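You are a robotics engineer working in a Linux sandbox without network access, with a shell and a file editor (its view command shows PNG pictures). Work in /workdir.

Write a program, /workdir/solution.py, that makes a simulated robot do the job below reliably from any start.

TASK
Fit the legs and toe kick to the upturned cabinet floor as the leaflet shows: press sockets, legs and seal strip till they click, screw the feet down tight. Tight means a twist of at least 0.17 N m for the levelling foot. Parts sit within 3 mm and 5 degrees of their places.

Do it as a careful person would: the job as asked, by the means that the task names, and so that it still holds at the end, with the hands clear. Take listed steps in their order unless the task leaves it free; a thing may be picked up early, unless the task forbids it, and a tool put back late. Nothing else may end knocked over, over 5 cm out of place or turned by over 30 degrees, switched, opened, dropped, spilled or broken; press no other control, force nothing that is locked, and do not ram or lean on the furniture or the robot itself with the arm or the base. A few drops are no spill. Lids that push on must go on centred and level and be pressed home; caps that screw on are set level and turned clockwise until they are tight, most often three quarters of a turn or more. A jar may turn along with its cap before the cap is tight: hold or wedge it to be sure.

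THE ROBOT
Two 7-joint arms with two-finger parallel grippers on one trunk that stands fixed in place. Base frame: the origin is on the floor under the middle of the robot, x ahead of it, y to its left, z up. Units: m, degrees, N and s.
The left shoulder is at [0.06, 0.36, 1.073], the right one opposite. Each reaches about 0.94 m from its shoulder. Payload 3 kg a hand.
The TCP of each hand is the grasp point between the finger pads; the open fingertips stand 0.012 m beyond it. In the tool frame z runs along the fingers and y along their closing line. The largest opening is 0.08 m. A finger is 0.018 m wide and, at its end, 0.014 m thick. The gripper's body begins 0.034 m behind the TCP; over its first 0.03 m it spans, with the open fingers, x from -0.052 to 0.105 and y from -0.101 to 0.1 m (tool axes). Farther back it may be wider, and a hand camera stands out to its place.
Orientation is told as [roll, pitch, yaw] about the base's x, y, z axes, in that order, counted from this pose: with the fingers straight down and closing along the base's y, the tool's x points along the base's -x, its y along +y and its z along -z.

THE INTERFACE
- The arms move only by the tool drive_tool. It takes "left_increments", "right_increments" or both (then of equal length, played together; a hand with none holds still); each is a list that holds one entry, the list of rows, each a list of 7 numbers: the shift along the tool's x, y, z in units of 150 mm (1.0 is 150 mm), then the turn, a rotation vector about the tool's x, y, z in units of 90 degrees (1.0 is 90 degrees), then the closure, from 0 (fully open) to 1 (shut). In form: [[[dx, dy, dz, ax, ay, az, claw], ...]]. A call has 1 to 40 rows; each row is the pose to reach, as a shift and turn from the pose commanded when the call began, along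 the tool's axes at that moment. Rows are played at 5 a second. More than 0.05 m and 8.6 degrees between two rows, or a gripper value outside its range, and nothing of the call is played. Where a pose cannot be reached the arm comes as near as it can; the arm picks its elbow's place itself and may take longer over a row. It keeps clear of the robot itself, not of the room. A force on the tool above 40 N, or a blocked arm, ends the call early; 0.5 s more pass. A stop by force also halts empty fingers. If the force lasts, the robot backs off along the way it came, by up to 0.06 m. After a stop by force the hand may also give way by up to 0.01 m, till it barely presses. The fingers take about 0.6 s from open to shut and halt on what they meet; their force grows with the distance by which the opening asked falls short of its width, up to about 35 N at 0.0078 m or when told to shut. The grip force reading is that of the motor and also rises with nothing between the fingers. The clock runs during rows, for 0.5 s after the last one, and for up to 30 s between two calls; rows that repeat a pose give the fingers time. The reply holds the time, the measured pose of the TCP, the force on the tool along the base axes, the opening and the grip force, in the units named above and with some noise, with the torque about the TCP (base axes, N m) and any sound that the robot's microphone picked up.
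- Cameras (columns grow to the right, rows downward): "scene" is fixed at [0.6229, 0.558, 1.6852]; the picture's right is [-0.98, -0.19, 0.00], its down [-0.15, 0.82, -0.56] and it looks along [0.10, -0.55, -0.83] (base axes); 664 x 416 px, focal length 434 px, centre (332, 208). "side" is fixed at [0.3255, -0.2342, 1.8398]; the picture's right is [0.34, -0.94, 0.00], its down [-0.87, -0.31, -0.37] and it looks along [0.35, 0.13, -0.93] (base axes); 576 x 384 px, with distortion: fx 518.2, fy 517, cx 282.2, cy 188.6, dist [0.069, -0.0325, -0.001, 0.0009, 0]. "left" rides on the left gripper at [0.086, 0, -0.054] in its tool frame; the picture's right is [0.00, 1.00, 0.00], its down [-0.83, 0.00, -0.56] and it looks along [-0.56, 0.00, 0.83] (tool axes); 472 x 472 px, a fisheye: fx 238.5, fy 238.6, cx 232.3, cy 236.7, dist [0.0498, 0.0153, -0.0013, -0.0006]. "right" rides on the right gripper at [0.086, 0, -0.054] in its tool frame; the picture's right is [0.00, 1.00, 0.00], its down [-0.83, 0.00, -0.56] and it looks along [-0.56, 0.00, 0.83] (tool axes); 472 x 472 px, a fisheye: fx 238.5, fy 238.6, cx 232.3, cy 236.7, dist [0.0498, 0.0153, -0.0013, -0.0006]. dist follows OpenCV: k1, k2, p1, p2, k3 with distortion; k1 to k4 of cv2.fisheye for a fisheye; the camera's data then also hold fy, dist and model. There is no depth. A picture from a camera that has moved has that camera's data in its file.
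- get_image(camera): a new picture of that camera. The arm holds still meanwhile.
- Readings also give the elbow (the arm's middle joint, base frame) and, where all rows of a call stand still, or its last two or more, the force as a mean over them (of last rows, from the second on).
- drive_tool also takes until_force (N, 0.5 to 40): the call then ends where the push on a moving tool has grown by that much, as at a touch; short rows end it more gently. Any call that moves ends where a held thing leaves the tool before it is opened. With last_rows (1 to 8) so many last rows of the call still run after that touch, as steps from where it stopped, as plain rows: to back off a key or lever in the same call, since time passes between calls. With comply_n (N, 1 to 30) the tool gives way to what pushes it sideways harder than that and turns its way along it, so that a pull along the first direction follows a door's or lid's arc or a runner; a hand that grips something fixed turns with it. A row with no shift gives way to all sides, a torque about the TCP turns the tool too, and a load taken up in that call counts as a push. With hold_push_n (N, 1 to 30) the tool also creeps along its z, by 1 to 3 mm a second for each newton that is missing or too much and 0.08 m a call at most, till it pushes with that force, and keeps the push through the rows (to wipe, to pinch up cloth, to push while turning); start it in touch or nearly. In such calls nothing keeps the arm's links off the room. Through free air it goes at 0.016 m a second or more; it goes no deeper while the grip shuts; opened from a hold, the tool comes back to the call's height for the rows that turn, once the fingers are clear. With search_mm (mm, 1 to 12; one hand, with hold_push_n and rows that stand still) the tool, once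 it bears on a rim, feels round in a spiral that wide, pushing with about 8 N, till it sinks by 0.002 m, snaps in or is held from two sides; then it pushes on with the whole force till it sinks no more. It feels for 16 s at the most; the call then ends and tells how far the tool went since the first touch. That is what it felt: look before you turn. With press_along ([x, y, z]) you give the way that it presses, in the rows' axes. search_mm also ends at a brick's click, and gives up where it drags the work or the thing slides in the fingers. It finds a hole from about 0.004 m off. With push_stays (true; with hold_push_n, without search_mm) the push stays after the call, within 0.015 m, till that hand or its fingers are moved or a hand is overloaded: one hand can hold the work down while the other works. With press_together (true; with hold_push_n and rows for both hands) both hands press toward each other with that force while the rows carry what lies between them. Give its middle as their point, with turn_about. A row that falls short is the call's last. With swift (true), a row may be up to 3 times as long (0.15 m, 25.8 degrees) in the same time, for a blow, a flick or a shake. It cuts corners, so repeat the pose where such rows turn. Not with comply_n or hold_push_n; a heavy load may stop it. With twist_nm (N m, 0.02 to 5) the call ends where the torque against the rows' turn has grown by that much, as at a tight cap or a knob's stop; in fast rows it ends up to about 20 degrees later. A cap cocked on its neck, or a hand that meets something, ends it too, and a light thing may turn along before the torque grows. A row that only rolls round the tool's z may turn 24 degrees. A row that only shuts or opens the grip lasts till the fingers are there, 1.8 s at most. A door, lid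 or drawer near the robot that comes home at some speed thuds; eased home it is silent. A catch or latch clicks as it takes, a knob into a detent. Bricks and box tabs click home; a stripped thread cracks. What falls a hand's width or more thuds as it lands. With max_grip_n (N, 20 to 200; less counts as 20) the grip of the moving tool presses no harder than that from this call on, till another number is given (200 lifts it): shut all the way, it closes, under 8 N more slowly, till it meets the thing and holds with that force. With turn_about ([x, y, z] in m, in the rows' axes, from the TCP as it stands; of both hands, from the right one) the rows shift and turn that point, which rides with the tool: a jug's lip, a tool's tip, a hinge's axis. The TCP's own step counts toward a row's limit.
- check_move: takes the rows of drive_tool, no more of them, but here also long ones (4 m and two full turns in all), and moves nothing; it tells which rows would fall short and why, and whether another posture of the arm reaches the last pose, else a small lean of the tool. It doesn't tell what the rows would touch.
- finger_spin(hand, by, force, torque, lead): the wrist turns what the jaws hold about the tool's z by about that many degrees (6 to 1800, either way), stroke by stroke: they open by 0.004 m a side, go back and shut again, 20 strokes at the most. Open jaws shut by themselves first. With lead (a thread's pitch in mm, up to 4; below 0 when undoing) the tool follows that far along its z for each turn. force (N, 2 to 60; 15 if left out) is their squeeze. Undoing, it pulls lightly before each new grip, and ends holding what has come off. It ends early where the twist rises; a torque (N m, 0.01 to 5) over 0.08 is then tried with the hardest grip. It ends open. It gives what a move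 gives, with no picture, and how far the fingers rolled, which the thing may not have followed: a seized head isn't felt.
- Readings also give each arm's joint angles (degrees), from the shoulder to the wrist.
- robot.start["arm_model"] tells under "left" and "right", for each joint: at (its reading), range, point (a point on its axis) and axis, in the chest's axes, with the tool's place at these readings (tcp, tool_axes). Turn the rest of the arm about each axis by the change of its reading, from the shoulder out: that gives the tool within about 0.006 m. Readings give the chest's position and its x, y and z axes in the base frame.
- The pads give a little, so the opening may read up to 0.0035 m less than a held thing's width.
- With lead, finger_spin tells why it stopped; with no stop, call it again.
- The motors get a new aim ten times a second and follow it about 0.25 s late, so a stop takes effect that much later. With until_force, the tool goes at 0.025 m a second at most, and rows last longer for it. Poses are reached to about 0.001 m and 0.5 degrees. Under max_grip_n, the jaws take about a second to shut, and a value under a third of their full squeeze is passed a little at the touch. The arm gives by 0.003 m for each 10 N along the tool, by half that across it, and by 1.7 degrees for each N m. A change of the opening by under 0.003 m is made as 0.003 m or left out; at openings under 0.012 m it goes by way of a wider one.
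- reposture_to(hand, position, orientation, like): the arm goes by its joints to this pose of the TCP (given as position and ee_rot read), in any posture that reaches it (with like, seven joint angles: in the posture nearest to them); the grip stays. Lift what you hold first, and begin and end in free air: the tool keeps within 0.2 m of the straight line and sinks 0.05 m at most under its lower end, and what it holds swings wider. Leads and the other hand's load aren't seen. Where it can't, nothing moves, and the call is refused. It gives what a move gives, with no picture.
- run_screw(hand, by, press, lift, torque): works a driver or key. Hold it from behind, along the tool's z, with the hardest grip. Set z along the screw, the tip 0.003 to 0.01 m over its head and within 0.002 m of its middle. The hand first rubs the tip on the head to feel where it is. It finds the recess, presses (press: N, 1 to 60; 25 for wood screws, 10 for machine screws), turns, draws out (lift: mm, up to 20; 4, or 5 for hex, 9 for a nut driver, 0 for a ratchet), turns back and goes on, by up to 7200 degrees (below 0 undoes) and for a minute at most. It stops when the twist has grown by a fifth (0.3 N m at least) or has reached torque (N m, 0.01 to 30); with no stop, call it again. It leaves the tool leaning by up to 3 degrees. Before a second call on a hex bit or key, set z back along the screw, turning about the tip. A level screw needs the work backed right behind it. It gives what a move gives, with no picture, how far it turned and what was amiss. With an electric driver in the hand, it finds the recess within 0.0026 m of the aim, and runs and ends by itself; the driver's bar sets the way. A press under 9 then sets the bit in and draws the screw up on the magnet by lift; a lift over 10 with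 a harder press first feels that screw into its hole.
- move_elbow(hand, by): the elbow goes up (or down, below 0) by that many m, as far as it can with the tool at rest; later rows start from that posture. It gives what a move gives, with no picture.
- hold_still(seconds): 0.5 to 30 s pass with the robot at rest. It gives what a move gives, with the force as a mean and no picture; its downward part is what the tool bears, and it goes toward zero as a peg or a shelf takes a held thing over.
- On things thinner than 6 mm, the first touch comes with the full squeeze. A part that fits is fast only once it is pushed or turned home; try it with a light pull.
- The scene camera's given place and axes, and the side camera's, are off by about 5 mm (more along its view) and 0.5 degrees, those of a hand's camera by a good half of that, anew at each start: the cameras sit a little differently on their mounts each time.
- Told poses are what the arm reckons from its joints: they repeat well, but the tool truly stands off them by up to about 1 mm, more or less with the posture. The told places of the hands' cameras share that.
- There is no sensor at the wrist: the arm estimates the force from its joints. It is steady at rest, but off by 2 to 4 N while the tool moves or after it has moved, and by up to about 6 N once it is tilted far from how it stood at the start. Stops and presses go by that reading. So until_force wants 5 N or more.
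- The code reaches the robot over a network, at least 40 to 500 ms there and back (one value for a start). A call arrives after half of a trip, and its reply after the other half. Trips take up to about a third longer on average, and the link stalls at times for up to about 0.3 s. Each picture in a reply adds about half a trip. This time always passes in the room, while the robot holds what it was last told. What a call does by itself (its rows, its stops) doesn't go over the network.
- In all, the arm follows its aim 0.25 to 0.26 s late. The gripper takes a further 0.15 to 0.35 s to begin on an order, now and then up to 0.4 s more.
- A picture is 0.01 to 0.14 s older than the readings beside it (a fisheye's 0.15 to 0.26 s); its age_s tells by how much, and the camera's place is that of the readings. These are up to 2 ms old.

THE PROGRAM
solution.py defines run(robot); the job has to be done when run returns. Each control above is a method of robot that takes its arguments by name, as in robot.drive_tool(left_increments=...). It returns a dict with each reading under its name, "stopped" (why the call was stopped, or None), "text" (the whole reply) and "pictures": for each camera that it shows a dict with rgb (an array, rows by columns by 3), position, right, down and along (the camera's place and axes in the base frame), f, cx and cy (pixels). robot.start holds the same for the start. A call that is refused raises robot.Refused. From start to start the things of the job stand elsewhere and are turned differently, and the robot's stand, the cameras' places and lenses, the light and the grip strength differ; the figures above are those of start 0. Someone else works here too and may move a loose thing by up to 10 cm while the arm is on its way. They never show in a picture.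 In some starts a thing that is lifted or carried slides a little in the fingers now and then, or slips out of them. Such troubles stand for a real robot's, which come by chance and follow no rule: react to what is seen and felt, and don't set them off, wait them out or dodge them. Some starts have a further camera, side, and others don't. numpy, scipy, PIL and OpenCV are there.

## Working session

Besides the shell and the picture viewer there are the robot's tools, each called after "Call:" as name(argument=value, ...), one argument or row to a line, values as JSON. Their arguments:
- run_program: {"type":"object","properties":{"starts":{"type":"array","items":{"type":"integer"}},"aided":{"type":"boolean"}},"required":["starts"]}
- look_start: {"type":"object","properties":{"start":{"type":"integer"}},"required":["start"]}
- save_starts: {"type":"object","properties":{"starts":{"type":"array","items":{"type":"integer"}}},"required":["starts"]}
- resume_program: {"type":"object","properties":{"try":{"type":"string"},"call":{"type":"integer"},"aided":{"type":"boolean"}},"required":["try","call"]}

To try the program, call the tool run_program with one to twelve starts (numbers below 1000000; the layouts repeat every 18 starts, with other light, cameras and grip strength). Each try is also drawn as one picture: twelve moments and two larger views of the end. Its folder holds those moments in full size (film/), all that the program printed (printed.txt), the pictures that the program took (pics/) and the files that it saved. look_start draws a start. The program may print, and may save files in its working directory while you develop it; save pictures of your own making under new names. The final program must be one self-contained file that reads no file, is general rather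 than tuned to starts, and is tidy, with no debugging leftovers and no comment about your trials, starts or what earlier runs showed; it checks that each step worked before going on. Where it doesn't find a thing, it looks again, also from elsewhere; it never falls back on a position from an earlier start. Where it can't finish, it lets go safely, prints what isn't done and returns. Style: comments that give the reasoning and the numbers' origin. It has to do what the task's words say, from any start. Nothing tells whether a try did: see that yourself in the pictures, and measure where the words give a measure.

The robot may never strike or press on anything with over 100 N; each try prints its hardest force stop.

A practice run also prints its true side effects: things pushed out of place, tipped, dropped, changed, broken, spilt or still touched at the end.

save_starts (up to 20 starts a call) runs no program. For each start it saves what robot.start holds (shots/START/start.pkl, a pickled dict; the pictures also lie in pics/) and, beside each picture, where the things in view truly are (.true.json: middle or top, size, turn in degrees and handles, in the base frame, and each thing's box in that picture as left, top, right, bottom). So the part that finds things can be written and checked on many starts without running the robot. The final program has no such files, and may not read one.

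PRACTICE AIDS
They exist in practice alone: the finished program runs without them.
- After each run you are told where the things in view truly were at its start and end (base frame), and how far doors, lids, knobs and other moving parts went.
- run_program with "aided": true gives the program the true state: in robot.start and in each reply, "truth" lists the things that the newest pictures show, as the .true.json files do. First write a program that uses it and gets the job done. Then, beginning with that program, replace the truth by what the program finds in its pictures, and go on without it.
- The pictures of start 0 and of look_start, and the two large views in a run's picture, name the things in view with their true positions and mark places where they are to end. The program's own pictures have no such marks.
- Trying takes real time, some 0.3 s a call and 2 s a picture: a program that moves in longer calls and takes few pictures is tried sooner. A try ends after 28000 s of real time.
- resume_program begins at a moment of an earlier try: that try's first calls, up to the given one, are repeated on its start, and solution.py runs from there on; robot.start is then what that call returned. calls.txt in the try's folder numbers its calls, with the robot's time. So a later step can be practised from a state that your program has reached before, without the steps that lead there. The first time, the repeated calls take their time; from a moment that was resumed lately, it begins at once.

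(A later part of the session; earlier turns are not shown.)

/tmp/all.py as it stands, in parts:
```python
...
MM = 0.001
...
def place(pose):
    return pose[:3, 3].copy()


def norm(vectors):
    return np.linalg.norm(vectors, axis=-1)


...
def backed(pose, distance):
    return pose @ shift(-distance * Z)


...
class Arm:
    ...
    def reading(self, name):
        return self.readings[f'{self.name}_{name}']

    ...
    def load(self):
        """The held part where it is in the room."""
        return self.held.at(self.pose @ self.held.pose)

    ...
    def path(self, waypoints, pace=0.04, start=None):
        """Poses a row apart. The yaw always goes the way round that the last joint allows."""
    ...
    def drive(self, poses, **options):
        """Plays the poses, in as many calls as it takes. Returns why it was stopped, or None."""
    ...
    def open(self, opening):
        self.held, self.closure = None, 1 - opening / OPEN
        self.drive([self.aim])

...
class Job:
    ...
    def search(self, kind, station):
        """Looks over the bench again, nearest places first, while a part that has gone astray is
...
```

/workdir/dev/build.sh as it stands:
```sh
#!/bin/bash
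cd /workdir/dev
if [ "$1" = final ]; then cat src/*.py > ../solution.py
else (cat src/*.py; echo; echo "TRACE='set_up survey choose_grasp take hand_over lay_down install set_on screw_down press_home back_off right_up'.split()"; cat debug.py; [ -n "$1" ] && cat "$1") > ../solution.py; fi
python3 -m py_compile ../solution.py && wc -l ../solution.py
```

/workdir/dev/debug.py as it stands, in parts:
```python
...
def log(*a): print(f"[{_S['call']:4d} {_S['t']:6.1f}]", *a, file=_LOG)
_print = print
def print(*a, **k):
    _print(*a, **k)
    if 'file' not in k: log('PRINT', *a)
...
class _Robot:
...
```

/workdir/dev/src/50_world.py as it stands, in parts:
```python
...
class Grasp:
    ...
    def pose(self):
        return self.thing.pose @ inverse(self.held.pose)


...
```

Call:
run_program(
  starts=[0,1,3,4,6,8,10,11,13,14,17],
  aided=true,
)

```text
start 0: the program ran to its end; ended at 210 s after 123 calls; force stops 0; side effects: none; picture: runs/031_start0/film.png
truly, at the start (base frame, m): toe kick board middle [0.692, -0.389, 0.76], turned 180.0 degrees; leg socket middle [0.612, 0.118, 0.74], turned 137.0 degrees; leg socket middle [0.781, 0.343, 0.74], turned -28.0 degrees; leg socket middle [0.708, 0.124, 0.74], turned 65.0 degrees; leg socket middle [0.925, 0.328, 0.74], turned -129.0 degrees; cabinet leg middle [0.706, 0.285, 0.736], turned -97.0 degrees; cabinet leg middle [0.811, 0.249, 0.736], turned 162.0 degrees; cabinet leg middle [0.917, 0.25, 0.736], turned 176.0 degrees; cabinet leg middle [0.606, 0.234, 0.736], turned 99.0 degrees; levelling foot middle [0.583, -0.266, 0.736], turned -176.0 degrees; levelling foot middle [0.652, -0.294, 0.736], turned -93.0 degrees; levelling foot middle [0.784, -0.295, 0.736], turned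 34.0 degrees; levelling foot middle [0.891, -0.347, 0.736], turned -23.0 degrees; floor seal strip middle [0.7, -0.488, 0.73], turned 171.0 degrees; cabinet floor panel middle [0.688, -0.085, 0.729], turned -90.0 degrees
truly, at the end (base frame, m): toe kick board middle [0.692, -0.389, 0.76], turned 180.0 degrees; leg socket middle [0.612, 0.118, 0.74], turned 137.0 degrees; leg socket middle [0.781, 0.343, 0.74], turned -28.0 degrees; leg socket middle [0.708, 0.124, 0.74], turned 65.0 degrees; leg socket middle [0.693, -0.095, 0.758], turned -105.0 degrees; cabinet leg middle [0.706, 0.285, 0.736], turned -97.0 degrees; cabinet leg middle [0.811, 0.249, 0.736], turned 162.0 degrees; cabinet leg middle [0.775, 0.183, 0.736], turned -14.0 degrees; cabinet leg middle [0.606, 0.234, 0.736], turned 99.0 degrees; levelling foot middle [0.583, -0.266, 0.736], turned -176.0 degrees; levelling foot middle [0.652, -0.294, 0.736], turned -93.0 degrees; levelling foot middle [0.784, -0.295, 0.736], turned 34.0 degrees; levelling foot middle [0.891, -0.347, 0.736], turned -23.0 degrees; floor seal strip middle [0.7, -0.488, 0.73], turned 171.0 degrees; door plank middle [0.655, 0.578, 0.732], turned 0.0 degrees; door plank middle [0.655, 0.503, 0.732], turned 0.0 degrees
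Not done: socket, socket, socket, socket, leg, leg, leg, leg, toe kick, foot, foot, foot, foot, seal strip.

start 1: the program ran to its end; ended at 170 s after 97 calls; force stops 0; side effects: none; picture: runs/031_start1/film.png
truly, at the start (base frame, m): toe kick board middle [0.774, -0.394, 0.76], turned -179.0 degrees; leg socket middle [0.568, 0.317, 0.74], turned 157.0 degrees; leg socket middle [0.768, 0.133, 0.74], turned -166.0 degrees; leg socket middle [0.561, 0.198, 0.74], turned 110.0 degrees; leg socket middle [0.677, 0.357, 0.74], turned -87.0 degrees; cabinet leg middle [0.671, 0.221, 0.736], turned 48.0 degrees; cabinet leg middle [0.785, 0.236, 0.736], turned 95.0 degrees; cabinet leg middle [0.934, 0.252, 0.736], turned 170.0 degrees; cabinet leg middle [0.811, 0.355, 0.736], turned 75.0 degrees; levelling foot middle [0.571, -0.28, 0.736], turned -108.0 degrees; levelling foot middle [0.656, -0.285, 0.736], turned -73.0 degrees; levelling foot middle [0.742, -0.285, 0.736], turned -110.0 degrees; levelling foot middle [0.869, -0.288, 0.736], turned -110.0 degrees; floor seal strip middle [0.68, -0.502, 0.73], turned 0.0 degrees; cabinet floor panel middle [0.688, -0.085, 0.729], turned -90.0 degrees
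truly, at the end (base frame, m): toe kick board middle [0.774, -0.394, 0.76], turned -179.0 degrees; leg socket middle [0.568, 0.317, 0.74], turned 157.0 degrees; leg socket middle [0.768, 0.133, 0.74], turned -166.0 degrees; leg socket middle [0.561, 0.198, 0.74], turned 110.0 degrees; leg socket middle [0.677, 0.357, 0.74], turned -87.0 degrees; cabinet leg middle [0.671, 0.221, 0.736], turned 48.0 degrees; cabinet leg middle [0.785, 0.236, 0.736], turned 95.0 degrees; cabinet leg middle [0.636, 0.126, 0.757], turned 105.0 degrees; cabinet leg middle [0.811, 0.355, 0.736], turned 75.0 degrees; levelling foot middle [0.571, -0.28, 0.736], turned -108.0 degrees; levelling foot middle [0.656, -0.285, 0.736], turned -73.0 degrees; levelling foot middle [0.742, -0.285, 0.736], turned -110.0 degrees; levelling foot middle [0.869, -0.288, 0.736], turned -110.0 degrees; floor seal strip middle [0.68, -0.502, 0.73], turned 0.0 degrees; door plank middle [0.655, 0.578, 0.732], turned 0.0 degrees; door plank middle [0.655, 0.503, 0.732], turned 0.0 degrees
Not done: socket, socket, socket, socket, leg, leg, leg, leg, toe kick, foot, foot, foot, foot, seal strip.

start 3: the program ran to its end; ended at 165 s after 97 calls; force stops 0; side effects: none; picture: runs/031_start3/film.png
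truly, at the start (base frame, m): toe kick board middle [0.684, -0.389, 0.76], turned -176.0 degrees; leg socket middle [0.731, 0.275, 0.74], turned 33.0 degrees; leg socket middle [0.693, 0.123, 0.74], turned 85.0 degrees; leg socket middle [0.771, 0.124, 0.74], turned 23.0 degrees; leg socket middle [0.687, 0.357, 0.74], turned 13.0 degrees; cabinet leg middle [0.598, 0.17, 0.736], turned 71.0 degrees; cabinet leg middle [0.931, 0.374, 0.736], turned 160.0 degrees; cabinet leg middle [0.845, 0.251, 0.736], turned -104.0 degrees; cabinet leg middle [0.582, 0.3, 0.736], turned -14.0 degrees; levelling foot middle [0.58, -0.274, 0.736], turned 147.0 degrees; levelling foot middle [0.677, -0.289, 0.736], turned -92.0 degrees; levelling foot middle [0.768, -0.291, 0.736], turned -77.0 degrees; levelling foot middle [0.896, -0.35, 0.736], turned -98.0 degrees; floor seal strip middle [0.761, -0.484, 0.73], turned -4.0 degrees; door plank middle [0.655, 0.428, 0.732], turned 0.0 degrees; cabinet floor panel middle [0.688, -0.085, 0.729], turned -90.0 degrees
truly, at the end (base frame, m): toe kick board middle [0.684, -0.389, 0.76], turned -176.0 degrees; leg socket middle [0.731, 0.275, 0.74], turned 33.0 degrees; leg socket middle [0.693, 0.123, 0.74], turned 85.0 degrees; leg socket middle [0.771, 0.124, 0.74], turned 23.0 degrees; leg socket middle [0.687, 0.357, 0.74], turned 13.0 degrees; cabinet leg middle [0.598, 0.17, 0.736], turned 71.0 degrees; cabinet leg middle [0.818, 0.358, 0.736], turned -18.0 degrees; cabinet leg middle [0.845, 0.251, 0.736], turned -104.0 degrees; cabinet leg middle [0.582, 0.3, 0.736], turned -14.0 degrees; levelling foot middle [0.58, -0.274, 0.736], turned 147.0 degrees; levelling foot middle [0.677, -0.289, 0.736], turned -92.0 degrees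; levelling foot middle [0.768, -0.291, 0.736], turned -77.0 degrees; levelling foot middle [0.896, -0.35, 0.736], turned -98.0 degrees; floor seal strip middle [0.761, -0.484, 0.73], turned -4.0 degrees; door plank middle [0.655, 0.578, 0.732], turned 0.0 degrees; door plank middle [0.655, 0.503, 0.732], turned 0.0 degrees
Not done: socket, socket, socket, socket, leg, leg, leg, leg, toe kick, foot, foot, foot, foot, seal strip.

start 4: the program ran to its end; ended at 176 s after 99 calls; force stops 0; side effects: none; picture: runs/031_start4/film.png
truly, at the start (base frame, m): toe kick board middle [0.694, -0.404, 0.76], turned 178.0 degrees; leg socket middle [0.689, 0.338, 0.74], turned 41.0 degrees; leg socket middle [0.57, 0.112, 0.74], turned 34.0 degrees; leg socket middle [0.579, 0.207, 0.74], turned 27.0 degrees; leg socket middle [0.572, 0.306, 0.74], turned 163.0 degrees; cabinet leg middle [0.731, 0.132, 0.736], turned -48.0 degrees; cabinet leg middle [0.873, 0.308, 0.736], turned 26.0 degrees; cabinet leg middle [0.755, 0.226, 0.736], turned -128.0 degrees; cabinet leg middle [0.654, 0.209, 0.736], turned -79.0 degrees; levelling foot middle [0.579, -0.321, 0.736], turned 86.0 degrees; levelling foot middle [0.678, -0.322, 0.736], turned -97.0 degrees; levelling foot middle [0.765, -0.311, 0.736], turned -94.0 degrees; levelling foot middle [0.94, -0.311, 0.736], turned -102.0 degrees; floor seal strip middle [0.665, -0.491, 0.73], turned 8.0 degrees; door plank middle [0.655, 0.428, 0.732], turned 0.0 degrees
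truly, at the end (base frame, m): toe kick board middle [0.694, -0.404, 0.76], turned 178.0 degrees; leg socket middle [0.689, 0.338, 0.74], turned 41.0 degrees; leg socket middle [0.57, 0.112, 0.74], turned 34.0 degrees; leg socket middle [0.579, 0.207, 0.74], turned 27.0 degrees; leg socket middle [0.572, 0.306, 0.74], turned 163.0 degrees; cabinet leg middle [0.731, 0.132, 0.736], turned -48.0 degrees; cabinet leg middle [0.873, 0.308, 0.736], turned 26.0 degrees; cabinet leg middle [0.755, 0.226, 0.736], turned -128.0 degrees; cabinet leg middle [0.654, 0.209, 0.736], turned -79.0 degrees; levelling foot middle [0.579, -0.321, 0.736], turned 86.0 degrees; levelling foot middle [0.678, -0.322, 0.736], turned -97.0 degrees; levelling foot middle [0.765, -0.311, 0.736], turned -94.0 degrees; levelling foot middle [0.853, -0.277, 0.736], turned -104.0 degrees; floor seal strip middle [0.665, -0.491, 0.73], turned 8.0 degrees; door plank middle [0.655, 0.578, 0.732], turned 0.0 degrees; door plank middle [0.655, 0.503, 0.732], turned 0.0 degrees
Trouble: the right hand did not get hold of the foot.
Not done: socket, socket, socket, socket, leg, leg, leg, leg, toe kick, foot, foot, foot, foot, seal strip.

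start 6: the program ran to its end; ended at 211 s after 94 calls; force stops 0; side effects: none; picture: runs/031_start6/film.png
truly, at the start (base frame, m): toe kick board middle [0.816, -0.399, 0.76], turned -176.0 degrees; leg socket middle [0.725, 0.339, 0.74], turned -105.0 degrees; leg socket middle [0.56, 0.312, 0.74], turned -2.0 degrees; leg socket middle [0.809, 0.324, 0.74], turned 104.0 degrees; leg socket middle [0.78, 0.206, 0.74], turned -167.0 degrees; cabinet leg middle [0.705, 0.252, 0.736], turned -76.0 degrees; cabinet leg middle [0.749, 0.105, 0.736], turned -24.0 degrees; cabinet leg middle [0.917, 0.258, 0.736], turned -51.0 degrees; cabinet leg middle [0.628, 0.107, 0.736], turned 12.0 degrees; levelling foot middle [0.579, -0.346, 0.736], turned 168.0 degrees; levelling foot middle [0.659, -0.311, 0.736], turned -97.0 degrees; levelling foot middle [0.755, -0.277, 0.736], turned -103.0 degrees; levelling foot middle [0.865, -0.289, 0.736], turned -106.0 degrees; floor seal strip middle [0.664, -0.472, 0.73], turned 179.0 degrees; cabinet floor panel middle [0.688, -0.085, 0.729], turned -90.0 degrees
truly, at the end (base frame, m): toe kick board middle [0.816, -0.399, 0.76], turned -176.0 degrees; leg socket middle [0.725, 0.339, 0.74], turned -105.0 degrees; leg socket middle [0.56, 0.312, 0.74], turned -2.0 degrees; leg socket middle [0.809, 0.324, 0.74], turned 104.0 degrees; leg socket middle [0.78, 0.206, 0.74], turned -167.0 degrees; cabinet leg middle [0.705, 0.252, 0.736], turned -76.0 degrees; cabinet leg middle [0.749, 0.105, 0.736], turned -24.0 degrees; cabinet leg middle [0.616, 0.205, 0.736], turned 45.0 degrees; cabinet leg middle [0.628, 0.107, 0.736], turned 12.0 degrees; levelling foot middle [0.579, -0.346,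 0.736], turned 168.0 degrees; levelling foot middle [0.659, -0.311, 0.736], turned -97.0 degrees; levelling foot middle [0.755, -0.277, 0.736], turned -103.0 degrees; levelling foot middle [0.865, -0.289, 0.736], turned -106.0 degrees; floor seal strip middle [0.664, -0.472, 0.73], turned 179.0 degrees; door plank middle [0.655, 0.578, 0.732], turned 0.0 degrees; door plank middle [0.655, 0.503, 0.732], turned 0.0 degrees
Trouble: there is less room round the leg than it seemed.
Not done: socket, socket, socket, socket, leg, leg, leg, leg, toe kick, foot, foot, foot, foot, seal strip.

start 8: the program ran to its end; ended at 152 s after 88 calls; force stops 0; side effects: cl leg1 is still touched; picture: runs/031_start8/film.png
truly, at the start (base frame, m): toe kick board middle [0.68, -0.393, 0.76], turned -178.0 degrees; leg socket middle [0.816, 0.348, 0.74], turned -81.0 degrees; leg socket middle [0.701, 0.274, 0.74], turned -105.0 degrees; leg socket middle [0.55, 0.223, 0.74], turned 177.0 degrees; leg socket middle [0.785, 0.196, 0.74], turned -160.0 degrees; cabinet leg middle [0.93, 0.313, 0.736], turned -72.0 degrees; cabinet leg middle [0.59, 0.335, 0.736], turned 153.0 degrees; cabinet leg middle [0.567, 0.161, 0.736], turned 143.0 degrees; cabinet leg middle [0.672, 0.167, 0.736], turned -98.0 degrees; levelling foot middle [0.577, -0.301, 0.736], turned 92.0 degrees; levelling foot middle [0.671, -0.309, 0.736], turned -104.0 degrees; levelling foot middle [0.76, -0.301, 0.736], turned -112.0 degrees; levelling foot middle [0.862, -0.305, 0.736], turned 176.0 degrees; floor seal strip middle [0.699, -0.484, 0.73], turned 7.0 degrees; door plank middle [0.655, 0.428, 0.732], turned 0.0 degrees; door plank middle [0.655, 0.503, 0.732], turned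 0.0 degrees
truly, at the end (base frame, m): toe kick board middle [0.68, -0.393, 0.76], turned -178.0 degrees; leg socket middle [0.816, 0.348, 0.74], turned -81.0 degrees; leg socket middle [0.701, 0.274, 0.74], turned -105.0 degrees; leg socket middle [0.55, 0.223, 0.74], turned 177.0 degrees; leg socket middle [0.785, 0.196, 0.74], turned -160.0 degrees; cabinet leg middle [0.6, 0.56, 1.017], turned -180.0 degrees; cabinet leg middle [0.59, 0.335, 0.736], turned 153.0 degrees; cabinet leg middle [0.567, 0.161, 0.736], turned 143.0 degrees; cabinet leg middle [0.672, 0.167, 0.736], turned -98.0 degrees; levelling foot middle [0.577, -0.301, 0.736], turned 92.0 degrees; levelling foot middle [0.671, -0.309, 0.736], turned -104.0 degrees; levelling foot middle [0.76, -0.301, 0.736], turned -112.0 degrees; levelling foot middle [0.862, -0.305, 0.736], turned 176.0 degrees; floor seal strip middle [0.699, -0.484, 0.73], turned 7.0 degrees; door plank middle [0.655, 0.578, 0.732], turned 0.0 degrees; door plank middle [0.655, 0.503, 0.732], turned 0.0 degrees
Trouble: no place to lay the leg down.
Trouble: no place to lay the leg down.
Trouble: no place to lay the leg down.
Trouble: no place to lay the leg down.
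Not done: socket, socket, socket, socket, leg, leg, leg, leg, toe kick, foot, foot, foot, foot, seal strip.

start 10: the program ran to its end; ended at 186 s after 98 calls; force stops 0; side effects: none; picture: runs/031_start10/film.png
truly, at the start (base frame, m): toe kick board middle [0.682, -0.395, 0.76], turned 178.0 degrees; leg socket middle [0.684, 0.332, 0.74], turned 15.0 degrees; leg socket middle [0.758, 0.195, 0.74], turned -103.0 degrees; leg socket middle [0.615, 0.221, 0.74], turned 15.0 degrees; leg socket middle [0.583, 0.129, 0.74], turned 42.0 degrees; cabinet leg middle [0.578, 0.346, 0.736], turned 132.0 degrees; cabinet leg middle [0.55, 0.22, 0.736], turned 103.0 degrees; cabinet leg middle [0.823, 0.305, 0.736], turned 132.0 degrees; cabinet leg middle [0.934, 0.234, 0.736], turned -3.0 degrees; levelling foot middle [0.586, -0.291, 0.736], turned 50.0 degrees; levelling foot middle [0.681, -0.268, 0.736], turned -90.0 degrees; levelling foot middle [0.778, -0.28, 0.736], turned -80.0 degrees; levelling foot middle [0.913, -0.36, 0.736], turned 57.0 degrees; floor seal strip middle [0.772, -0.478, 0.73], turned -4.0 degrees; cabinet floor panel middle [0.688, -0.085, 0.729], turned -90.0 degrees; door plank middle [0.655, 0.428, 0.732], turned 0.0 degrees
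truly, at the end (base frame, m): toe kick board middle [0.682, -0.395, 0.76], turned 178.0 degrees; leg socket middle [0.684, 0.332, 0.74], turned 15.0 degrees; leg socket middle [0.758, 0.195, 0.74], turned -103.0 degrees; leg socket middle [0.615, 0.221, 0.74], turned 15.0 degrees; leg socket middle [0.583, 0.129, 0.74], turned 42.0 degrees; cabinet leg middle [0.578, 0.346, 0.736], turned 132.0 degrees; cabinet leg middle [0.55, 0.22, 0.736], turned 103.0 degrees; cabinet leg middle [0.823, 0.305, 0.736], turned 132.0 degrees; cabinet leg middle [0.934, 0.234, 0.736], turned -3.0 degrees; levelling foot middle [0.586, -0.291, 0.736], turned 50.0 degrees; levelling foot middle [0.681, -0.268, 0.736], turned -90.0 degrees; levelling foot middle [0.778, -0.28, 0.736], turned -80.0 degrees; levelling foot middle [0.835, -0.318, 0.736], turned 58.0 degrees; floor seal strip middle [0.772, -0.478, 0.73], turned -4.0 degrees; door plank middle [0.655, 0.578, 0.732], turned 0.0 degrees; door plank middle [0.655, 0.503, 0.732], turned 0.0 degrees
Trouble: the left hand met something on its way to the leg.
Trouble: the foot is not where it was.
Not done: socket, socket, socket, socket, leg, leg, leg, leg, toe kick, foot, foot, foot, foot, seal strip.

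start 11: the program ran to its end; ended at 286 s after 139 calls; force stops 0; side effects: none; picture: runs/031_start11/film.png
truly, at the start (base frame, m): toe kick board middle [0.696, -0.375, 0.76], turned -178.0 degrees; leg socket middle [0.673, 0.2, 0.74], turned 136.0 degrees; leg socket middle [0.606, 0.108, 0.74], turned 35.0 degrees; leg socket middle [0.735, 0.355, 0.74], turned 120.0 degrees; leg socket middle [0.779, 0.198, 0.74], turned 171.0 degrees; cabinet leg middle [0.771, 0.116, 0.736], turned 149.0 degrees; cabinet leg middle [0.786, 0.284, 0.736], turned 112.0 degrees; cabinet leg middle [0.611, 0.289, 0.736], turned -41.0 degrees; cabinet leg middle [0.93, 0.255, 0.736], turned -77.0 degrees; levelling foot middle [0.579, -0.278, 0.736], turned -4.0 degrees; levelling foot middle [0.658, -0.261, 0.736], turned -91.0 degrees; levelling foot middle [0.737, -0.264, 0.736], turned 84.0 degrees; levelling foot middle [0.917, -0.317, 0.736], turned 7.0 degrees; floor seal strip middle [0.745, -0.463, 0.73], turned 10.0 degrees; door plank middle [0.655, 0.428, 0.732], turned 0.0 degrees; cabinet floor panel middle [0.688, -0.085, 0.729], turned -90.0 degrees
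truly, at the end (base frame, m): toe kick board middle [0.696, -0.375, 0.76], turned -178.0 degrees; leg socket middle [0.673, 0.2, 0.74], turned 136.0 degrees; leg socket middle [0.606, 0.108, 0.74], turned 35.0 degrees; leg socket middle [0.735, 0.355, 0.74], turned 120.0 degrees; leg socket middle [0.779, 0.198, 0.74], turned 171.0 degrees; cabinet leg middle [0.771, 0.116, 0.736], turned 149.0 degrees; cabinet leg middle [0.786, 0.284, 0.736], turned 112.0 degrees; cabinet leg middle [0.611, 0.289, 0.736], turned -41.0 degrees; cabinet leg middle [0.894, 0.26, 0.736], turned 98.0 degrees; levelling foot middle [0.579, -0.278, 0.736], turned -4.0 degrees; levelling foot middle [0.658, -0.261, 0.736], turned -91.0 degrees; levelling foot middle [0.737, -0.264, 0.736], turned 84.0 degrees; levelling foot middle [0.892, -0.375, 0.736], turned -6.0 degrees; floor seal strip middle [0.745, -0.463, 0.73], turned 10.0 degrees; door plank middle [0.655, 0.578, 0.732], turned 0.0 degrees; door plank middle [0.655, 0.503, 0.732], turned 0.0 degrees
Not done: socket, socket, socket, socket, leg, leg, leg, leg, toe kick, foot, foot, foot, foot, seal strip.

start 13: the program ran to its end; ended at 168 s after 88 calls; force stops 0; side effects: none; picture: runs/031_start13/film.png
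truly, at the start (base frame, m): toe kick board middle [0.693, -0.401, 0.76], turned -175.0 degrees; leg socket middle [0.758, 0.143, 0.74], turned -165.0 degrees; leg socket middle [0.586, 0.119, 0.74], turned 83.0 degrees; leg socket middle [0.707, 0.345, 0.74], turned 164.0 degrees; leg socket middle [0.566, 0.216, 0.74], turned 173.0 degrees; cabinet leg middle [0.665, 0.109, 0.736], turned 104.0 degrees; cabinet leg middle [0.67, 0.242, 0.736], turned 50.0 degrees; cabinet leg middle [0.792, 0.31, 0.736], turned 64.0 degrees; cabinet leg middle [0.935, 0.294, 0.736], turned 67.0 degrees; levelling foot middle [0.595, -0.29, 0.736], turned -98.0 degrees; levelling foot middle [0.673, -0.299, 0.736], turned -85.0 degrees; levelling foot middle [0.756, -0.292, 0.736], turned -67.0 degrees; levelling foot middle [0.884, -0.381, 0.736], turned -136.0 degrees; floor seal strip middle [0.704, -0.489, 0.73], turned -174.0 degrees; door plank middle [0.655, 0.428, 0.732], turned 0.0 degrees; cabinet floor panel middle [0.688, -0.085, 0.729], turned -90.0 degrees
truly, at the end (base frame, m): toe kick board middle [0.693, -0.401, 0.76], turned -175.0 degrees; leg socket middle [0.758, 0.143, 0.74], turned -165.0 degrees; leg socket middle [0.586, 0.119, 0.74], turned 83.0 degrees; leg socket middle [0.707, 0.345, 0.74], turned 164.0 degrees; leg socket middle [0.566, 0.216, 0.74], turned 173.0 degrees; cabinet leg middle [0.665, 0.109, 0.736], turned 104.0 degrees; cabinet leg middle [0.67, 0.242, 0.736], turned 50.0 degrees; cabinet leg middle [0.792, 0.31, 0.736], turned 64.0 degrees; cabinet leg middle [0.972, 0.364, 0.736], turned 150.0 degrees; levelling foot middle [0.595, -0.29, 0.736], turned -98.0 degrees; levelling foot middle [0.673, -0.299, 0.736], turned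 -85.0 degrees; levelling foot middle [0.756, -0.292, 0.736], turned -67.0 degrees; levelling foot middle [0.884, -0.381, 0.736], turned -136.0 degrees; floor seal strip middle [0.704, -0.489, 0.73], turned -174.0 degrees; door plank middle [0.655, 0.428, 0.732], turned 0.0 degrees; cup hinge middle [0.807, 0.57, 0.759], turned -84.0 degrees
Trouble: the leg is not where it was.
Not done: socket, socket, socket, socket, leg, leg, leg, leg, toe kick, foot, foot, foot, foot, seal strip.

start 14: the program ran to its end; ended at 186 s after 107 calls; force stops 0; side effects: none; picture: runs/031_start14/film.png
truly, at the start (base frame, m): toe kick board middle [0.697, -0.388, 0.76], turned 178.0 degrees; leg socket middle [0.583, 0.318, 0.74], turned 115.0 degrees; leg socket middle [0.713, 0.202, 0.74], turned -43.0 degrees; leg socket middle [0.542, 0.105, 0.74], turned 178.0 degrees; leg socket middle [0.746, 0.112, 0.74], turned 82.0 degrees; cabinet leg middle [0.644, 0.109, 0.736], turned 128.0 degrees; cabinet leg middle [0.7, 0.305, 0.736], turned 58.0 degrees; cabinet leg middle [0.539, 0.19, 0.736], turned 94.0 degrees; cabinet leg middle [0.921, 0.32, 0.736], turned -88.0 degrees; levelling foot middle [0.569, -0.305, 0.736], turned -95.0 degrees; levelling foot middle [0.697, -0.29, 0.736], turned -89.0 degrees; levelling foot middle [0.912, -0.31, 0.736], turned 94.0 degrees; levelling foot middle [0.819, -0.285, 0.736], turned 156.0 degrees; floor seal strip middle [0.761, -0.48, 0.73], turned 3.0 degrees; cabinet floor panel middle [0.688, -0.085, 0.729], turned -90.0 degrees; door plank middle [0.655, 0.428, 0.732], turned 0.0 degrees
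truly, at the end (base frame, m): toe kick board middle [0.697, -0.388, 0.76], turned 178.0 degrees; leg socket middle [0.583, 0.318, 0.74], turned 115.0 degrees; leg socket middle [0.713, 0.202, 0.74], turned -43.0 degrees; leg socket middle [0.542, 0.105, 0.74], turned 178.0 degrees; leg socket middle [0.746, 0.112, 0.74], turned 82.0 degrees; cabinet leg middle [0.644, 0.109, 0.736], turned 128.0 degrees; cabinet leg middle [0.7, 0.305, 0.736], turned 58.0 degrees; cabinet leg middle [0.539, 0.19, 0.736], turned 94.0 degrees; cabinet leg middle [0.617, 0.205, 0.736], turned 120.0 degrees; levelling foot middle [0.569, -0.305, 0.736], turned -95.0 degrees; levelling foot middle [0.697, -0.29, 0.736], turned -89.0 degrees; levelling foot middle [0.912, -0.31, 0.736], turned 94.0 degrees; levelling foot middle [0.819, -0.285, 0.736], turned 156.0 degrees; floor seal strip middle [0.761, -0.48, 0.73], turned 3.0 degrees; door plank middle [0.655, 0.578, 0.732], turned 0.0 degrees; door plank middle [0.655, 0.503, 0.732], turned 0.0 degrees
Trouble: the right hand met something on its way to the foot.
Not done: socket, socket, socket, socket, leg, leg, leg, leg, toe kick, foot, foot, foot, foot, seal strip.

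start 17: the program ran to its end; ended at 133 s after 75 calls; force stops 0; side effects: none; picture: runs/031_start17/film.png
truly, at the start (base frame, m): toe kick board middle [0.833, -0.386, 0.76], turned 175.0 degrees; leg socket middle [0.611, 0.124, 0.74], turned -36.0 degrees; leg socket middle [0.598, 0.295, 0.74], turned 69.0 degrees; leg socket middle [0.766, 0.126, 0.74], turned -98.0 degrees; leg socket middle [0.675, 0.209, 0.74], turned -79.0 degrees; cabinet leg middle [0.773, 0.222, 0.736], turned 156.0 degrees; cabinet leg middle [0.897, 0.264, 0.736], turned 32.0 degrees; cabinet leg middle [0.741, 0.365, 0.736], turned 164.0 degrees; cabinet leg middle [0.825, 0.326, 0.736], turned -85.0 degrees; levelling foot middle [0.64, -0.357, 0.736], turned 92.0 degrees; levelling foot middle [0.636, -0.269, 0.736], turned -87.0 degrees; levelling foot middle [0.862, -0.286, 0.736], turned 9.0 degrees; levelling foot middle [0.582, -0.435, 0.736], turned -57.0 degrees; floor seal strip middle [0.81, -0.493, 0.73], turned 171.0 degrees; door plank middle [0.655, 0.578, 0.732], turned 0.0 degrees; door plank middle [0.655, 0.503, 0.732], turned 0.0 degrees
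truly, at the end (base frame, m): toe kick board middle [0.833, -0.386, 0.76], turned 175.0 degrees; leg socket middle [0.611, 0.124, 0.74], turned -36.0 degrees; leg socket middle [0.598, 0.295, 0.74], turned 69.0 degrees; leg socket middle [0.766, 0.126, 0.74], turned -98.0 degrees; leg socket middle [0.675, 0.209, 0.74], turned -79.0 degrees; cabinet leg middle [0.773, 0.222, 0.736], turned 156.0 degrees; cabinet leg middle [0.897, 0.264, 0.736], turned 32.0 degrees; cabinet leg middle [0.741, 0.365, 0.736], turned 164.0 degrees; cabinet leg middle [0.825, 0.326, 0.736], turned -85.0 degrees; levelling foot middle [0.64, -0.357, 0.736], turned 92.0 degrees; levelling foot middle [0.636, -0.269, 0.736], turned -87.0 degrees; levelling foot middle [0.862, -0.286, 0.736], turned 9.0 degrees; levelling foot middle [0.582, -0.435, 0.736], turned -57.0 degrees; floor seal strip middle [0.81, -0.493, 0.73], turned 171.0 degrees; door plank middle [0.655, 0.578, 0.732], turned 0.0 degrees; door plank middle [0.655, 0.503, 0.732], turned 0.0 degrees
Not done: socket, socket, socket, socket, leg, leg, leg, leg, toe kick, foot, foot, foot, foot, seal strip.
```

```bash
cd /workdir/dev; cat /tmp/t49.txt; ./C 031_start13 72 86 | sed 's/ T \[[^]]*\]//' | cut -c1-190 | head -24; for s in 4 10 14; do echo == $s; ./C 031_start$s 70 999 | grep "> take\|PRINT\|STOP\|judge" | sed 's/ T \[[^]]*\]//; s/J \[.*sw//; s/spread.*seen/seen/' | cut -c1-200 | head -8; done
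```

```text
0.87 0:g1s38/1 30:g1s60/0 45:g1s73/2 55:g1a26/0 65:g1a28/3 75:g2s66/0 90:g2s61/0 105:g2s60/0 115:g2s63/0 125:g2a33/16 135:g0a31/0 150:g0a31/0 180:g0s47/1
0.885 0:g1s55/0 30:g1s77/2 45:g1a34/0 55:g1a39/2 65:g2a41/16 75:g2a38/0 90:g2a27/0 105:g2a33/0 115:g2a41/0 125:g1a50/5 135:g0a41/24 150:g0a40/6 180:g0s64/0
[ 72 141.4] . l 6 [788. 284.3 958.7] [7.2, 5.1, -104.5] F [-1.2, 0.1, -0.2] o 0.0799 0.0 J [ 4 35 4 87 -8 50 -94] Ey 0.34 sw 2 
[ 73 143.4] . l 6 [826.8 294.6 900.1] [17.2, 13.6, -139.0] F [-1.4, 0.2, 0.2] o 0.0799 0.0 J [ -6 42 12 90 -10 27 -132] Ey 0.37 sw 8 
[ 74 146.1] . l 6 [863.2 303.4 838.9] [15.3, 33.3, -172.6] F [0.0, -0.3, 1.3] o 0.0799 0.0 J [ -16 57 23 85 -22 8 -166] Ey 0.42 sw 19 
[ 75 147.4] . l move_elbow {'hand': 'left', 'by': 0.3} [863.1 303.6 838.8] [15.4, 33.2, -172.6] F [-0.8, -1.2, 0.7] o 0.0799 0.1 J [ -14 56 20 86 -12 7 -173] Ey 0.4 sw 16 
[ 76 149.3] . l 6 [888.7 311.8 779.4] [0.6, 46.0, 159.1] F [0.0, 0.1, 2.4] o 0.0799 0.0 J [ -21 74 30 72 -32 -1 -190] Ey 0.44 sw 29 
[ 77 149.3] look 19 left 
[ 77 149.3] PRINT Trouble: the leg is not where it was.
[ 77 149.3] > back_off
[ 78 150.7] . l 1 [888.7 311.7 779.5] [0.6, 46.0, 159.2] F [0.6, -0.2, 2.1] o 0.0799 0.0 J [ -21 74 30 72 -32 -1 -190] Ey 0.44 sw 29 
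[ 79 152.0] . l move_elbow {'hand': 'left', 'by': 0.3} [888.9 311.2 779.8] [0.7, 46.0, 159.2] F [-1.2, -0.2, 3.0] o 0.0799 0.1 J [ -20 73 29 74 -22 -2 -198] Ey 0.43 sw 28 
[ 80 153.4] . l 3 [855.2 324.4 814.4] [0.6, 46.0, 159.2] F [-1.1, 0.4, 1.1] o 0.0799 0.2 J [ -25 64 28 87 -33 -6 -187] Ey 0.46 sw 25 
[ 81 154.8] . l move_elbow {'hand': 'left', 'by': 0.3} [855.1 324.1 814.4] [0.7, 46.0, 159.1] F [-1.9, 0.1, 1.5] o 0.0799 0.1 J [ -24 63 29 88 -21 -6 -198] Ey 0.45 sw 25 
[ 82 156.7] . l 6 [814.8 364.1 860.3] [23.4, 31.3, -162.0] F [-0.3, 0.0, 1.5] o 0.0799 0.1 J [ -29 49 30 101 -13 1 -171] Ey 0.46 sw 22 
[ 83 158.0] . l move_elbow {'hand': 'left', 'by': 0.3} [814.4 363.1 860.1] [23.4, 31.4, -162.3] F [-1.1, -0.4, 0.4] o 0.0799 0.1 J [ -25 48 28 102 4 1 -185] Ey 0.45 sw 20 
[ 84 159.9] . l 6 [764.5 407.7 900.3] [28.7, 8.8, -127.6] F [-1.1, 0.0, 1.2] o 0.0799 0.0 J [ -22 33 20 110 18 13 -154] Ey 0.42 sw 10 
[ 85 162.0] . l 6 [715.2 453.7 940.1] [19.6, -7.3, -92.4] F [-1.4, -0.1, 1.9] o 0.0799 0.0 J [ -14 22 5 115 20 27 -117] Ey 0.4 sw 2 
[ 86 164.0] . l 6 [665.9 499.2 980.6] [6.2, -10.2, -52.5] F [0.1, -1.3, 0.8] o 0.0799 0.0 J [ -8 14 -6 117 13 40 -75] Ey 0.39 sw -1 
== 4
[ 71 101.4] > take Grasp(right foot@[ 938.8 -311.4 736.6] g0 AWKWARD [ 925.33 -317.16 757.42] lean [ 13.71 -27.79] yaw -160.2 cost 71)
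[ 88 159.2] PRINT Trouble: the right hand did not get hold of the foot.
[ 99 175.8] PRINT Not done: socket, socket, socket, socket, leg, leg, leg, leg, toe kick, foot, foot, foot, foot, seal strip.
== 10
[ 70 105.9] > take Grasp(left leg90@[933.3 234.2 735.8] g1 AWKWARD [896.08 237.72 743.61] lean [-11.56 -39.57] yaw -179.1 cost 32)
[ 77 148.6] . l 10 {'until_force': 7} [896.2 236.8 746.6] [14.7, 39.3, -174.2] F [-1.1, 0.6, -0.3] o 0.0406 0.1  21 STOP  10 (left hand): touch
[ 77 148.6] PRINT Trouble: the left hand met something on its way to the leg.
[ 80 152.9] > take Grasp(right foot@[ 911. -359.5 735.7] g0 [ 909.51 -359.1 749.1 ] lean [ -6.47 -24.15] yaw 165.0 cost 42)
[ 91 173.2] PRINT Trouble: the foot is not where it was.
[ 98 185.8] PRINT Not done: socket, socket, socket, socket, leg, leg, leg, leg, toe kick, foot, foot, foot, foot, seal strip.
== 14
[ 71 96.0] > take Grasp(right foot@[ 911.6 -309.3 736.4] g0 AWKWARD [ 907.49 -311.36 754.65] lean [ 13.09 -27.02] yaw 2.9 cost 32)
[ 82 144.2] . r 10 {'until_force': 7} [ 902. -313.7 761.9] [12.8, -27.5, -0.2] F [-0.8, 1.2, -0.2] o 0.0591 0.0  9 STOP  10 (right hand): touch
[ 82 144.2] PRINT Trouble: the right hand met something on its way to the foot.
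[ 84 146.6] > take Grasp(left leg90@[920.1 321.1 736.5] g2 [917.95 321. 739.57] lean [ 1.11 -34.98] yaw -178.2 cost 51)
[ 102 179.1] . l 20 {'until_force': 5} [617.3 204. 741.5] [0.1, -0.9, -60.3] F [0.4, 1.4, 1.5] o 0.0736 38.0  -3 STOP  18 (left hand): touch
[ 107 186.0] PRINT Not done: socket, socket, socket, socket, leg, leg, leg, leg, toe kick, foot, foot, foot, foot, seal strip.
```

```bash
cd /workdir/dev; cat > t50.py <<'E'
# mover events: which take in the run, and from where to where
import pickle,glob,sys,re,numpy as np
h=lambda p:min(np.hypot(p[0]-0.06,p[1]-s) for s in (0.36,-0.36))
for run in sys.argv[1:]:
  for d in sorted(glob.glob(f'../runs/{run}*')):
    L=open(d+'/log.txt').read().split('\n'); n=0; out=[]
    V=[(r['call'],r['truth']) for r in (pickle.load(open(f,'rb')) for f in sorted(glob.glob(d+'/v*.pkl')))]
    for l in L:
        m=re.search(r'> take Grasp\((\w+) ([a-z ]+)\d*@\[\s*([-\d.]+)\s+([-\d.]+)',l)
        if m: n+=1; kind=m[2]; p=np.array([float(m[3]),float(m[4])])/1000; c0=int(l[1:5])
        if 'PRINT Trouble' in l and n and ('not where' in l or 'get hold' in l or 'met some' in l):
            c=int(l[1:5]); ok=lambda t:kind.split()[-1] in t['name'].split()[-1]+' '+('kick' if 'kick' in t['name'] else '') 
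            old=[t for cc,T in V if cc<=c0 for t in T or [] if ok(t)]
            was=[t for t in old if np.linalg.norm(np.array(t['centre'][:2])-p)<0.01]
            new=[t for cc,T in V if c-1<=cc<c+40 for t in T or [] if ok(t) and np.linalg.norm(np.array(t['centre'][:2])-p)<0.15 and t['foot_top_z'][0]<0.74 and all(np.linalg.norm(np.subtract(t['centre'],o['centre']))>0.008 for o in old)]
            if new and was:
                q=np.array(new[0]['centre'][:2]); out.append(f"#{n} {l.split()[-3]} {kind} r{h(p):.2f}>{h(q):.2f} d{((q-p)*1000).round().astype(int)} dyaw {(new[0]['yaw']-was[-1]['yaw']+180)%360-180:.0f}")
    print(d[8:],f'takes {n}',' | '.join(out))
E
python3 t50.py 026 027 029 030 031 2>&1 | awk 'NF>3' | cut -c1-230 | head -40;  python3 t50.py 029 030 | wc -l; cat /tmp/t49.txt | tail -1
```

```text
029_start18 takes 24 #19 where foot r0.83>0.78 d[-55 -46] dyaw -1
029_start21 takes 17 #6 where socket r0.63>0.70 d[70 11] dyaw 3
029_start24 takes 23 #1 where socket r0.75>0.82 d[71 52] dyaw -4
029_start25 takes 40 #21 the toe kick r0.66>0.60 d[-58  88] dyaw -1
029_start29 takes 15 #7 where leg r0.75>0.71 d[-24  74] dyaw -114 | #12 where leg r0.63>0.63 d[-5 -7] dyaw 131
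030_start31 takes 12 #9 of leg r0.66>0.68 d[22 -3] dyaw 8 | #12 where leg r0.88>0.91 d[ 24 -64] dyaw -79
030_start32 takes 8 #8 of leg r0.86>0.91 d[ 45 -44] dyaw 108
030_start34 takes 16 #2 where socket r0.61>0.68 d[ 62 -21] dyaw 2
030_start35 takes 15 #8 where leg r0.84>0.78 d[-64  -3] dyaw 80
030_start40 takes 13 #13 of foot r0.88>0.88 d[-6 32] dyaw -3
031_start10 takes 2 #2 where foot r0.85>0.78 d[-76  41] dyaw 1
031_start13 takes 1 #1 where leg r0.88>0.91 d[37 71] dyaw 83
24
0.885 0:g1s55/0 30:g1s77/2 45:g1a34/0 55:g1a39/2 65:g2a41/16 75:g2a38/0 90:g2a27/0 105:g2a33/0 115:g2a41/0 125:g1a50/5 135:g0a41/24 150:g0a40/6 180:g0s64/0
```

```bash
cd /workdir/dev; f(){ ./C $1 $2 $3 | sed 's/ T \[[^]]*\]//; s/J \[\(.*\)\] Ey.*sw -*[0-9]*/J\1/; s/spread.*seen/seen/' | cut -c1-190; }; f 031_start4 83 89; echo; f 031_start10 74 77; echo; f 031_start14 79 82; cat /tmp/t49.txt | tail -1; python3 - <<'E'
import pickle,glob,numpy as np
for f in sorted(glob.glob('../runs/031_start4/v*.pkl'))[-2:]:
    r=pickle.load(open(f,'rb')); print(r['call'],[(t['centre'],t['yaw']) for t in r['truth'] if 'foot' in t['name'] and t['centre'][0]>0.8])
E
```

```text
[ 83 152.1] . r 4 [ 897.4 -331. 808.7] [-3.7, 30.9, -161.3] F [0.0, -0.3, 0.5] o 0.0589 0.0 J -17 68 26 67 -15 22 -199 
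[ 84 152.1] look 19 right 
[ 85 153.7] . r move_elbow {'hand': 'right', 'by': 0.3} [ 898. -331.2 809. ] [-3.7, 31.0, -161.3] F [0.7, -1.4, 0.6] o 0.0589 0.2 J -13 66 20 67 -4 22 -205 
[ 86 154.9] . r 2 [ 905.6 -326.8 795.9] [-3.7, 30.9, -161.3] F [-0.6, -0.7, -0.5] o 0.0589 0.0 J -13 70 22 62 -8 23 -203 
[ 87 157.4] . r 9 {'until_force': 7} [ 926.1 -315.9 756.4] [-4.2, 30.8, -161.3] F [-0.7, 0.6, 2.4] o 0.0589 0.1 J -9 85 25 39 -11 31 -203 
[ 88 159.2] . r 2 {'max_grip_n': 200} [ 926.3 -316.8 757.6] [-4.0, 30.8, -161.3] F [-0.2, 1.9, 0.2] o 0.0 37.9 J -9 85 25 39 -11 31 -203 
[ 88 159.2] PRINT Trouble: the right hand did not get hold of the foot.
[ 88 159.2] > back_off
[ 89 160.5] . r 1 [ 926.3 -316.8 757.6] [-4.0, 30.8, -161.3] F [-0.1, 1.9, 0.3] o 0.035 0.1 J -9 85 25 39 -11 31 -203 

[ 74 143.9] . l 3 [858.7 248.4 790.2] [14.4, 38.9, -173.9] F [0.2, -0.9, -0.7] o 0.0406 0.2 J -8 64 14 80 -44 -2 -141 
[ 75 143.9] look 19 left 
[ 76 145.6] . l 2 [868.1 245.7 778.6] [14.3, 38.8, -173.9] F [-0.6, 0.6, -0.8] o 0.0406 0.1 J -8 67 16 75 -44 0 -142 
[ 77 148.6] . l 10 {'until_force': 7} [896.2 236.8 746.6] [14.7, 39.3, -174.2] F [-1.1, 0.6, -0.3] o 0.0406 0.1 J -8 79 22 60 -42 5 -150 STOP  10 (left hand): touch
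[ 77 148.6] PRINT Trouble: the left hand met something on its way to the leg.
[ 77 148.6] > back_off

[ 79 140.1] . r 4 [ 880. -324.4 807.1] [12.5, -27.6, 0.1] F [-1.2, 1.2, 0.8] o 0.0591 0.1 J -6 61 11 74 13 20 -17 
[ 80 140.1] look 19 right 
[ 81 141.6] . r 2 [ 886.4 -322.1 793.8] [12.5, -27.4, -0.3] F [-0.3, 1.1, -0.1] o 0.0591 0.1 J -5 64 10 70 13 20 -16 
[ 82 144.2] . r 10 {'until_force': 7} [ 902. -313.7 761.9] [12.8, -27.5, -0.2] F [-0.8, 1.2, -0.2] o 0.0591 0.0 J -3 72 10 59 12 23 -15 STOP  10 (right hand): touch
[ 82 144.2] PRINT Trouble: the right hand met something on its way to the foot.
[ 82 144.2] > back_off
0.9 0:g1s72/0 30:g1a34/0 45:g1a47/7 55:g1a60/15 65:g1a93/51 75:g2a110/55 90:g2a83/19 105:g2a123/26 115:g0a126/22 125:g0a67/18 135:g0a56/13 150:g0a51/11 180:g1a27/0
71 [([0.94, -0.311, 0.736], -102.0)]
84 [([0.94, -0.311, 0.736], -102.0)]
```

```bash
cd /workdir/dev; cat > probe.py <<'E'


def run(robot):
    r = _Robot(robot); job = Job(r)
    arm = min(job.arms, key=lambda a: a.pose[2, 3])
    F0, T0 = None, None
    for d in [30, 3, 2, 2] + [1.5] * 12:
        arm.drive(arm.path([backed(arm.aim, -d * MM)], 0.005) + [backed(arm.aim, -d * MM)] * 2)
        F, T = np.array(arm.reading('force')), np.array(arm.reading('wrist_torque'))
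        if F0 is None: F0, T0 = F, T
        F, T = F - F0, T - T0; R = arm.pose[:3, :3]
        _print(place(arm.pose) * 1000, 'F', F, 'tool F', F @ R, 'line through (tool mm)', (np.cross(F, T) / (F @ F + 1e-9) * 1000 @ R).round())
        if norm(F) > 16: break
    for c in ('scene', 'side'):
        try: robot.get_image(camera=c)
        except Exception as e: pass
E
./build.sh probe.py; grep -n "^ *\(7[5-7]\|8[0-2]\) " ../runs/031_start14/calls.txt | cut -c1-150 | tail -3
```

```text
2044 ../solution.py
80:80 140.2 s get_image
81:81 141.6 s drive_tool
82:82 144.2 s drive_tool
```

Call:
resume_program(
  try="031_start14",
  call=81,
)

```text
start 14: the program ran to its end; ended at 161 s after 17 calls; force stops 0; side effects: cabinet base leaflet is still touched; picture: runs/032_start14/film.png
truly, at the start (base frame, m): toe kick board middle [0.697, -0.388, 0.76], turned 178.0 degrees; leg socket middle [0.583, 0.318, 0.74], turned 115.0 degrees; leg socket middle [0.713, 0.202, 0.74], turned -43.0 degrees; leg socket middle [0.542, 0.105, 0.74], turned 178.0 degrees; leg socket middle [0.746, 0.112, 0.74], turned 82.0 degrees; cabinet leg middle [0.644, 0.109, 0.736], turned 128.0 degrees; cabinet leg middle [0.7, 0.305, 0.736], turned 58.0 degrees; cabinet leg middle [0.539, 0.19, 0.736], turned 94.0 degrees; cabinet leg middle [0.921, 0.32, 0.736], turned -88.0 degrees; levelling foot middle [0.569, -0.305, 0.736], turned -95.0 degrees; levelling foot middle [0.697, -0.29, 0.736], turned -89.0 degrees; levelling foot middle [0.912, -0.31, 0.736], turned 94.0 degrees; levelling foot middle [0.819, -0.285, 0.736], turned 156.0 degrees; floor seal strip middle [0.761, -0.48, 0.73], turned 3.0 degrees; cabinet floor panel middle [0.688,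 -0.085, 0.729], turned -90.0 degrees; door plank middle [0.655, 0.428, 0.732], turned 0.0 degrees
truly, at the end (base frame, m): toe kick board middle [0.697, -0.388, 0.76], turned 178.0 degrees; leg socket middle [0.583, 0.318, 0.74], turned 115.0 degrees; leg socket middle [0.713, 0.202, 0.74], turned -43.0 degrees; leg socket middle [0.542, 0.105, 0.74], turned 178.0 degrees; leg socket middle [0.746, 0.112, 0.74], turned 82.0 degrees; cabinet leg middle [0.644, 0.109, 0.736], turned 128.0 degrees; cabinet leg middle [0.7, 0.305, 0.736], turned 58.0 degrees; cabinet leg middle [0.539, 0.19, 0.736], turned 94.0 degrees; cabinet leg middle [0.921, 0.32, 0.736], turned -88.0 degrees; levelling foot middle [0.569, -0.305, 0.736], turned -95.0 degrees; levelling foot middle [0.697, -0.29, 0.736], turned -89.0 degrees; levelling foot middle [0.912, -0.31, 0.736], turned 94.0 degrees; levelling foot middle [0.819, -0.285, 0.736], turned 156.0 degrees; floor seal strip middle [0.761, -0.48, 0.73], turned 3.0 degrees; cabinet leg leaflet middle [0.94, -0.021, 0.853], turned -89.0 degrees; door plank middle [0.655, 0.578, 0.732], turned 0.0 degrees
[ 899.5 -314.7  767.6] F [0. 0. 0.] tool F [0. 0. 0.] line through (tool mm) [0. 0. 0.]
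[ 901.3 -314.4  764.6] F [-1.1 -0.5  0.5] tool F [ 0.74 -0.29 -1.04] line through (tool mm) [31. 39. 12.]
[ 901.7 -313.9  763.1] F [-1.8  0.3  0. ] tool F [ 1.6   0.47 -0.74] line through (tool mm) [-0. -5. -3.]
[ 902.6 -313.5  762.2] F [-2.1 -0.4  2. ] tool F [ 0.94  0.21 -2.77] line through (tool mm) [ 2. 47.  4.]
[ 903.4 -312.6  760.1] F [-2.  -0.8  0.9] tool F [ 1.36 -0.41 -1.85] line through (tool mm) [14.  2. 10.]
[ 904.1 -313.   758.4] F [-1.5  0.5  1.4] tool F [ 0.69  0.91 -1.78] line through (tool mm) [ 72. -20.  18.]
[ 905.  -312.4  758.1] F [-0.9  0.6  0.5] tool F [ 0.57  0.77 -0.71] line through (tool mm) [  81. -114.  -59.]
[ 905.5 -311.9  756.1] F [-0.5 -1.1  0.6] tool F [ 0.16 -0.91 -0.99] line through (tool mm) [ 21.  48. -41.]
[ 906.4 -311.5  755.5] F [-2.   0.   0.5] tool F [ 1.54  0.29 -1.33] line through (tool mm) [-29.  23. -28.]
[ 906.7 -311.8  753.7] F [-3.6 -0.9  0.3] tool F [ 3.05 -0.45 -2.08] line through (tool mm) [-25.  62. -50.]
[ 907.2 -311.6  753.5] F [-4.8 -2.4  0.6] tool F [ 3.97 -1.72 -3.23] line through (tool mm) [-16.  85. -64.]
[ 907.6 -311.1  753.2] F [-5.4 -2.3  2.2] tool F [ 3.75 -1.2  -4.88] line through (tool mm) [-21. 100. -41.]
[ 908.3 -310.3  753. ] F [-8.9 -2.8  4.8] tool F [ 5.6  -0.68 -8.85] line through (tool mm) [-27.  82. -23.]
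[ 909.2 -310.1  752.8] F [-11.8  -2.5   5.6] tool F [  7.74   0.21 -10.81] line through (tool mm) [-31.  75. -21.]
[ 909.9 -310.   752.9] F [-15.   -2.4   7.4] tool F [  9.66   1.19 -13.82] line through (tool mm) [-31.  70. -16.]
```

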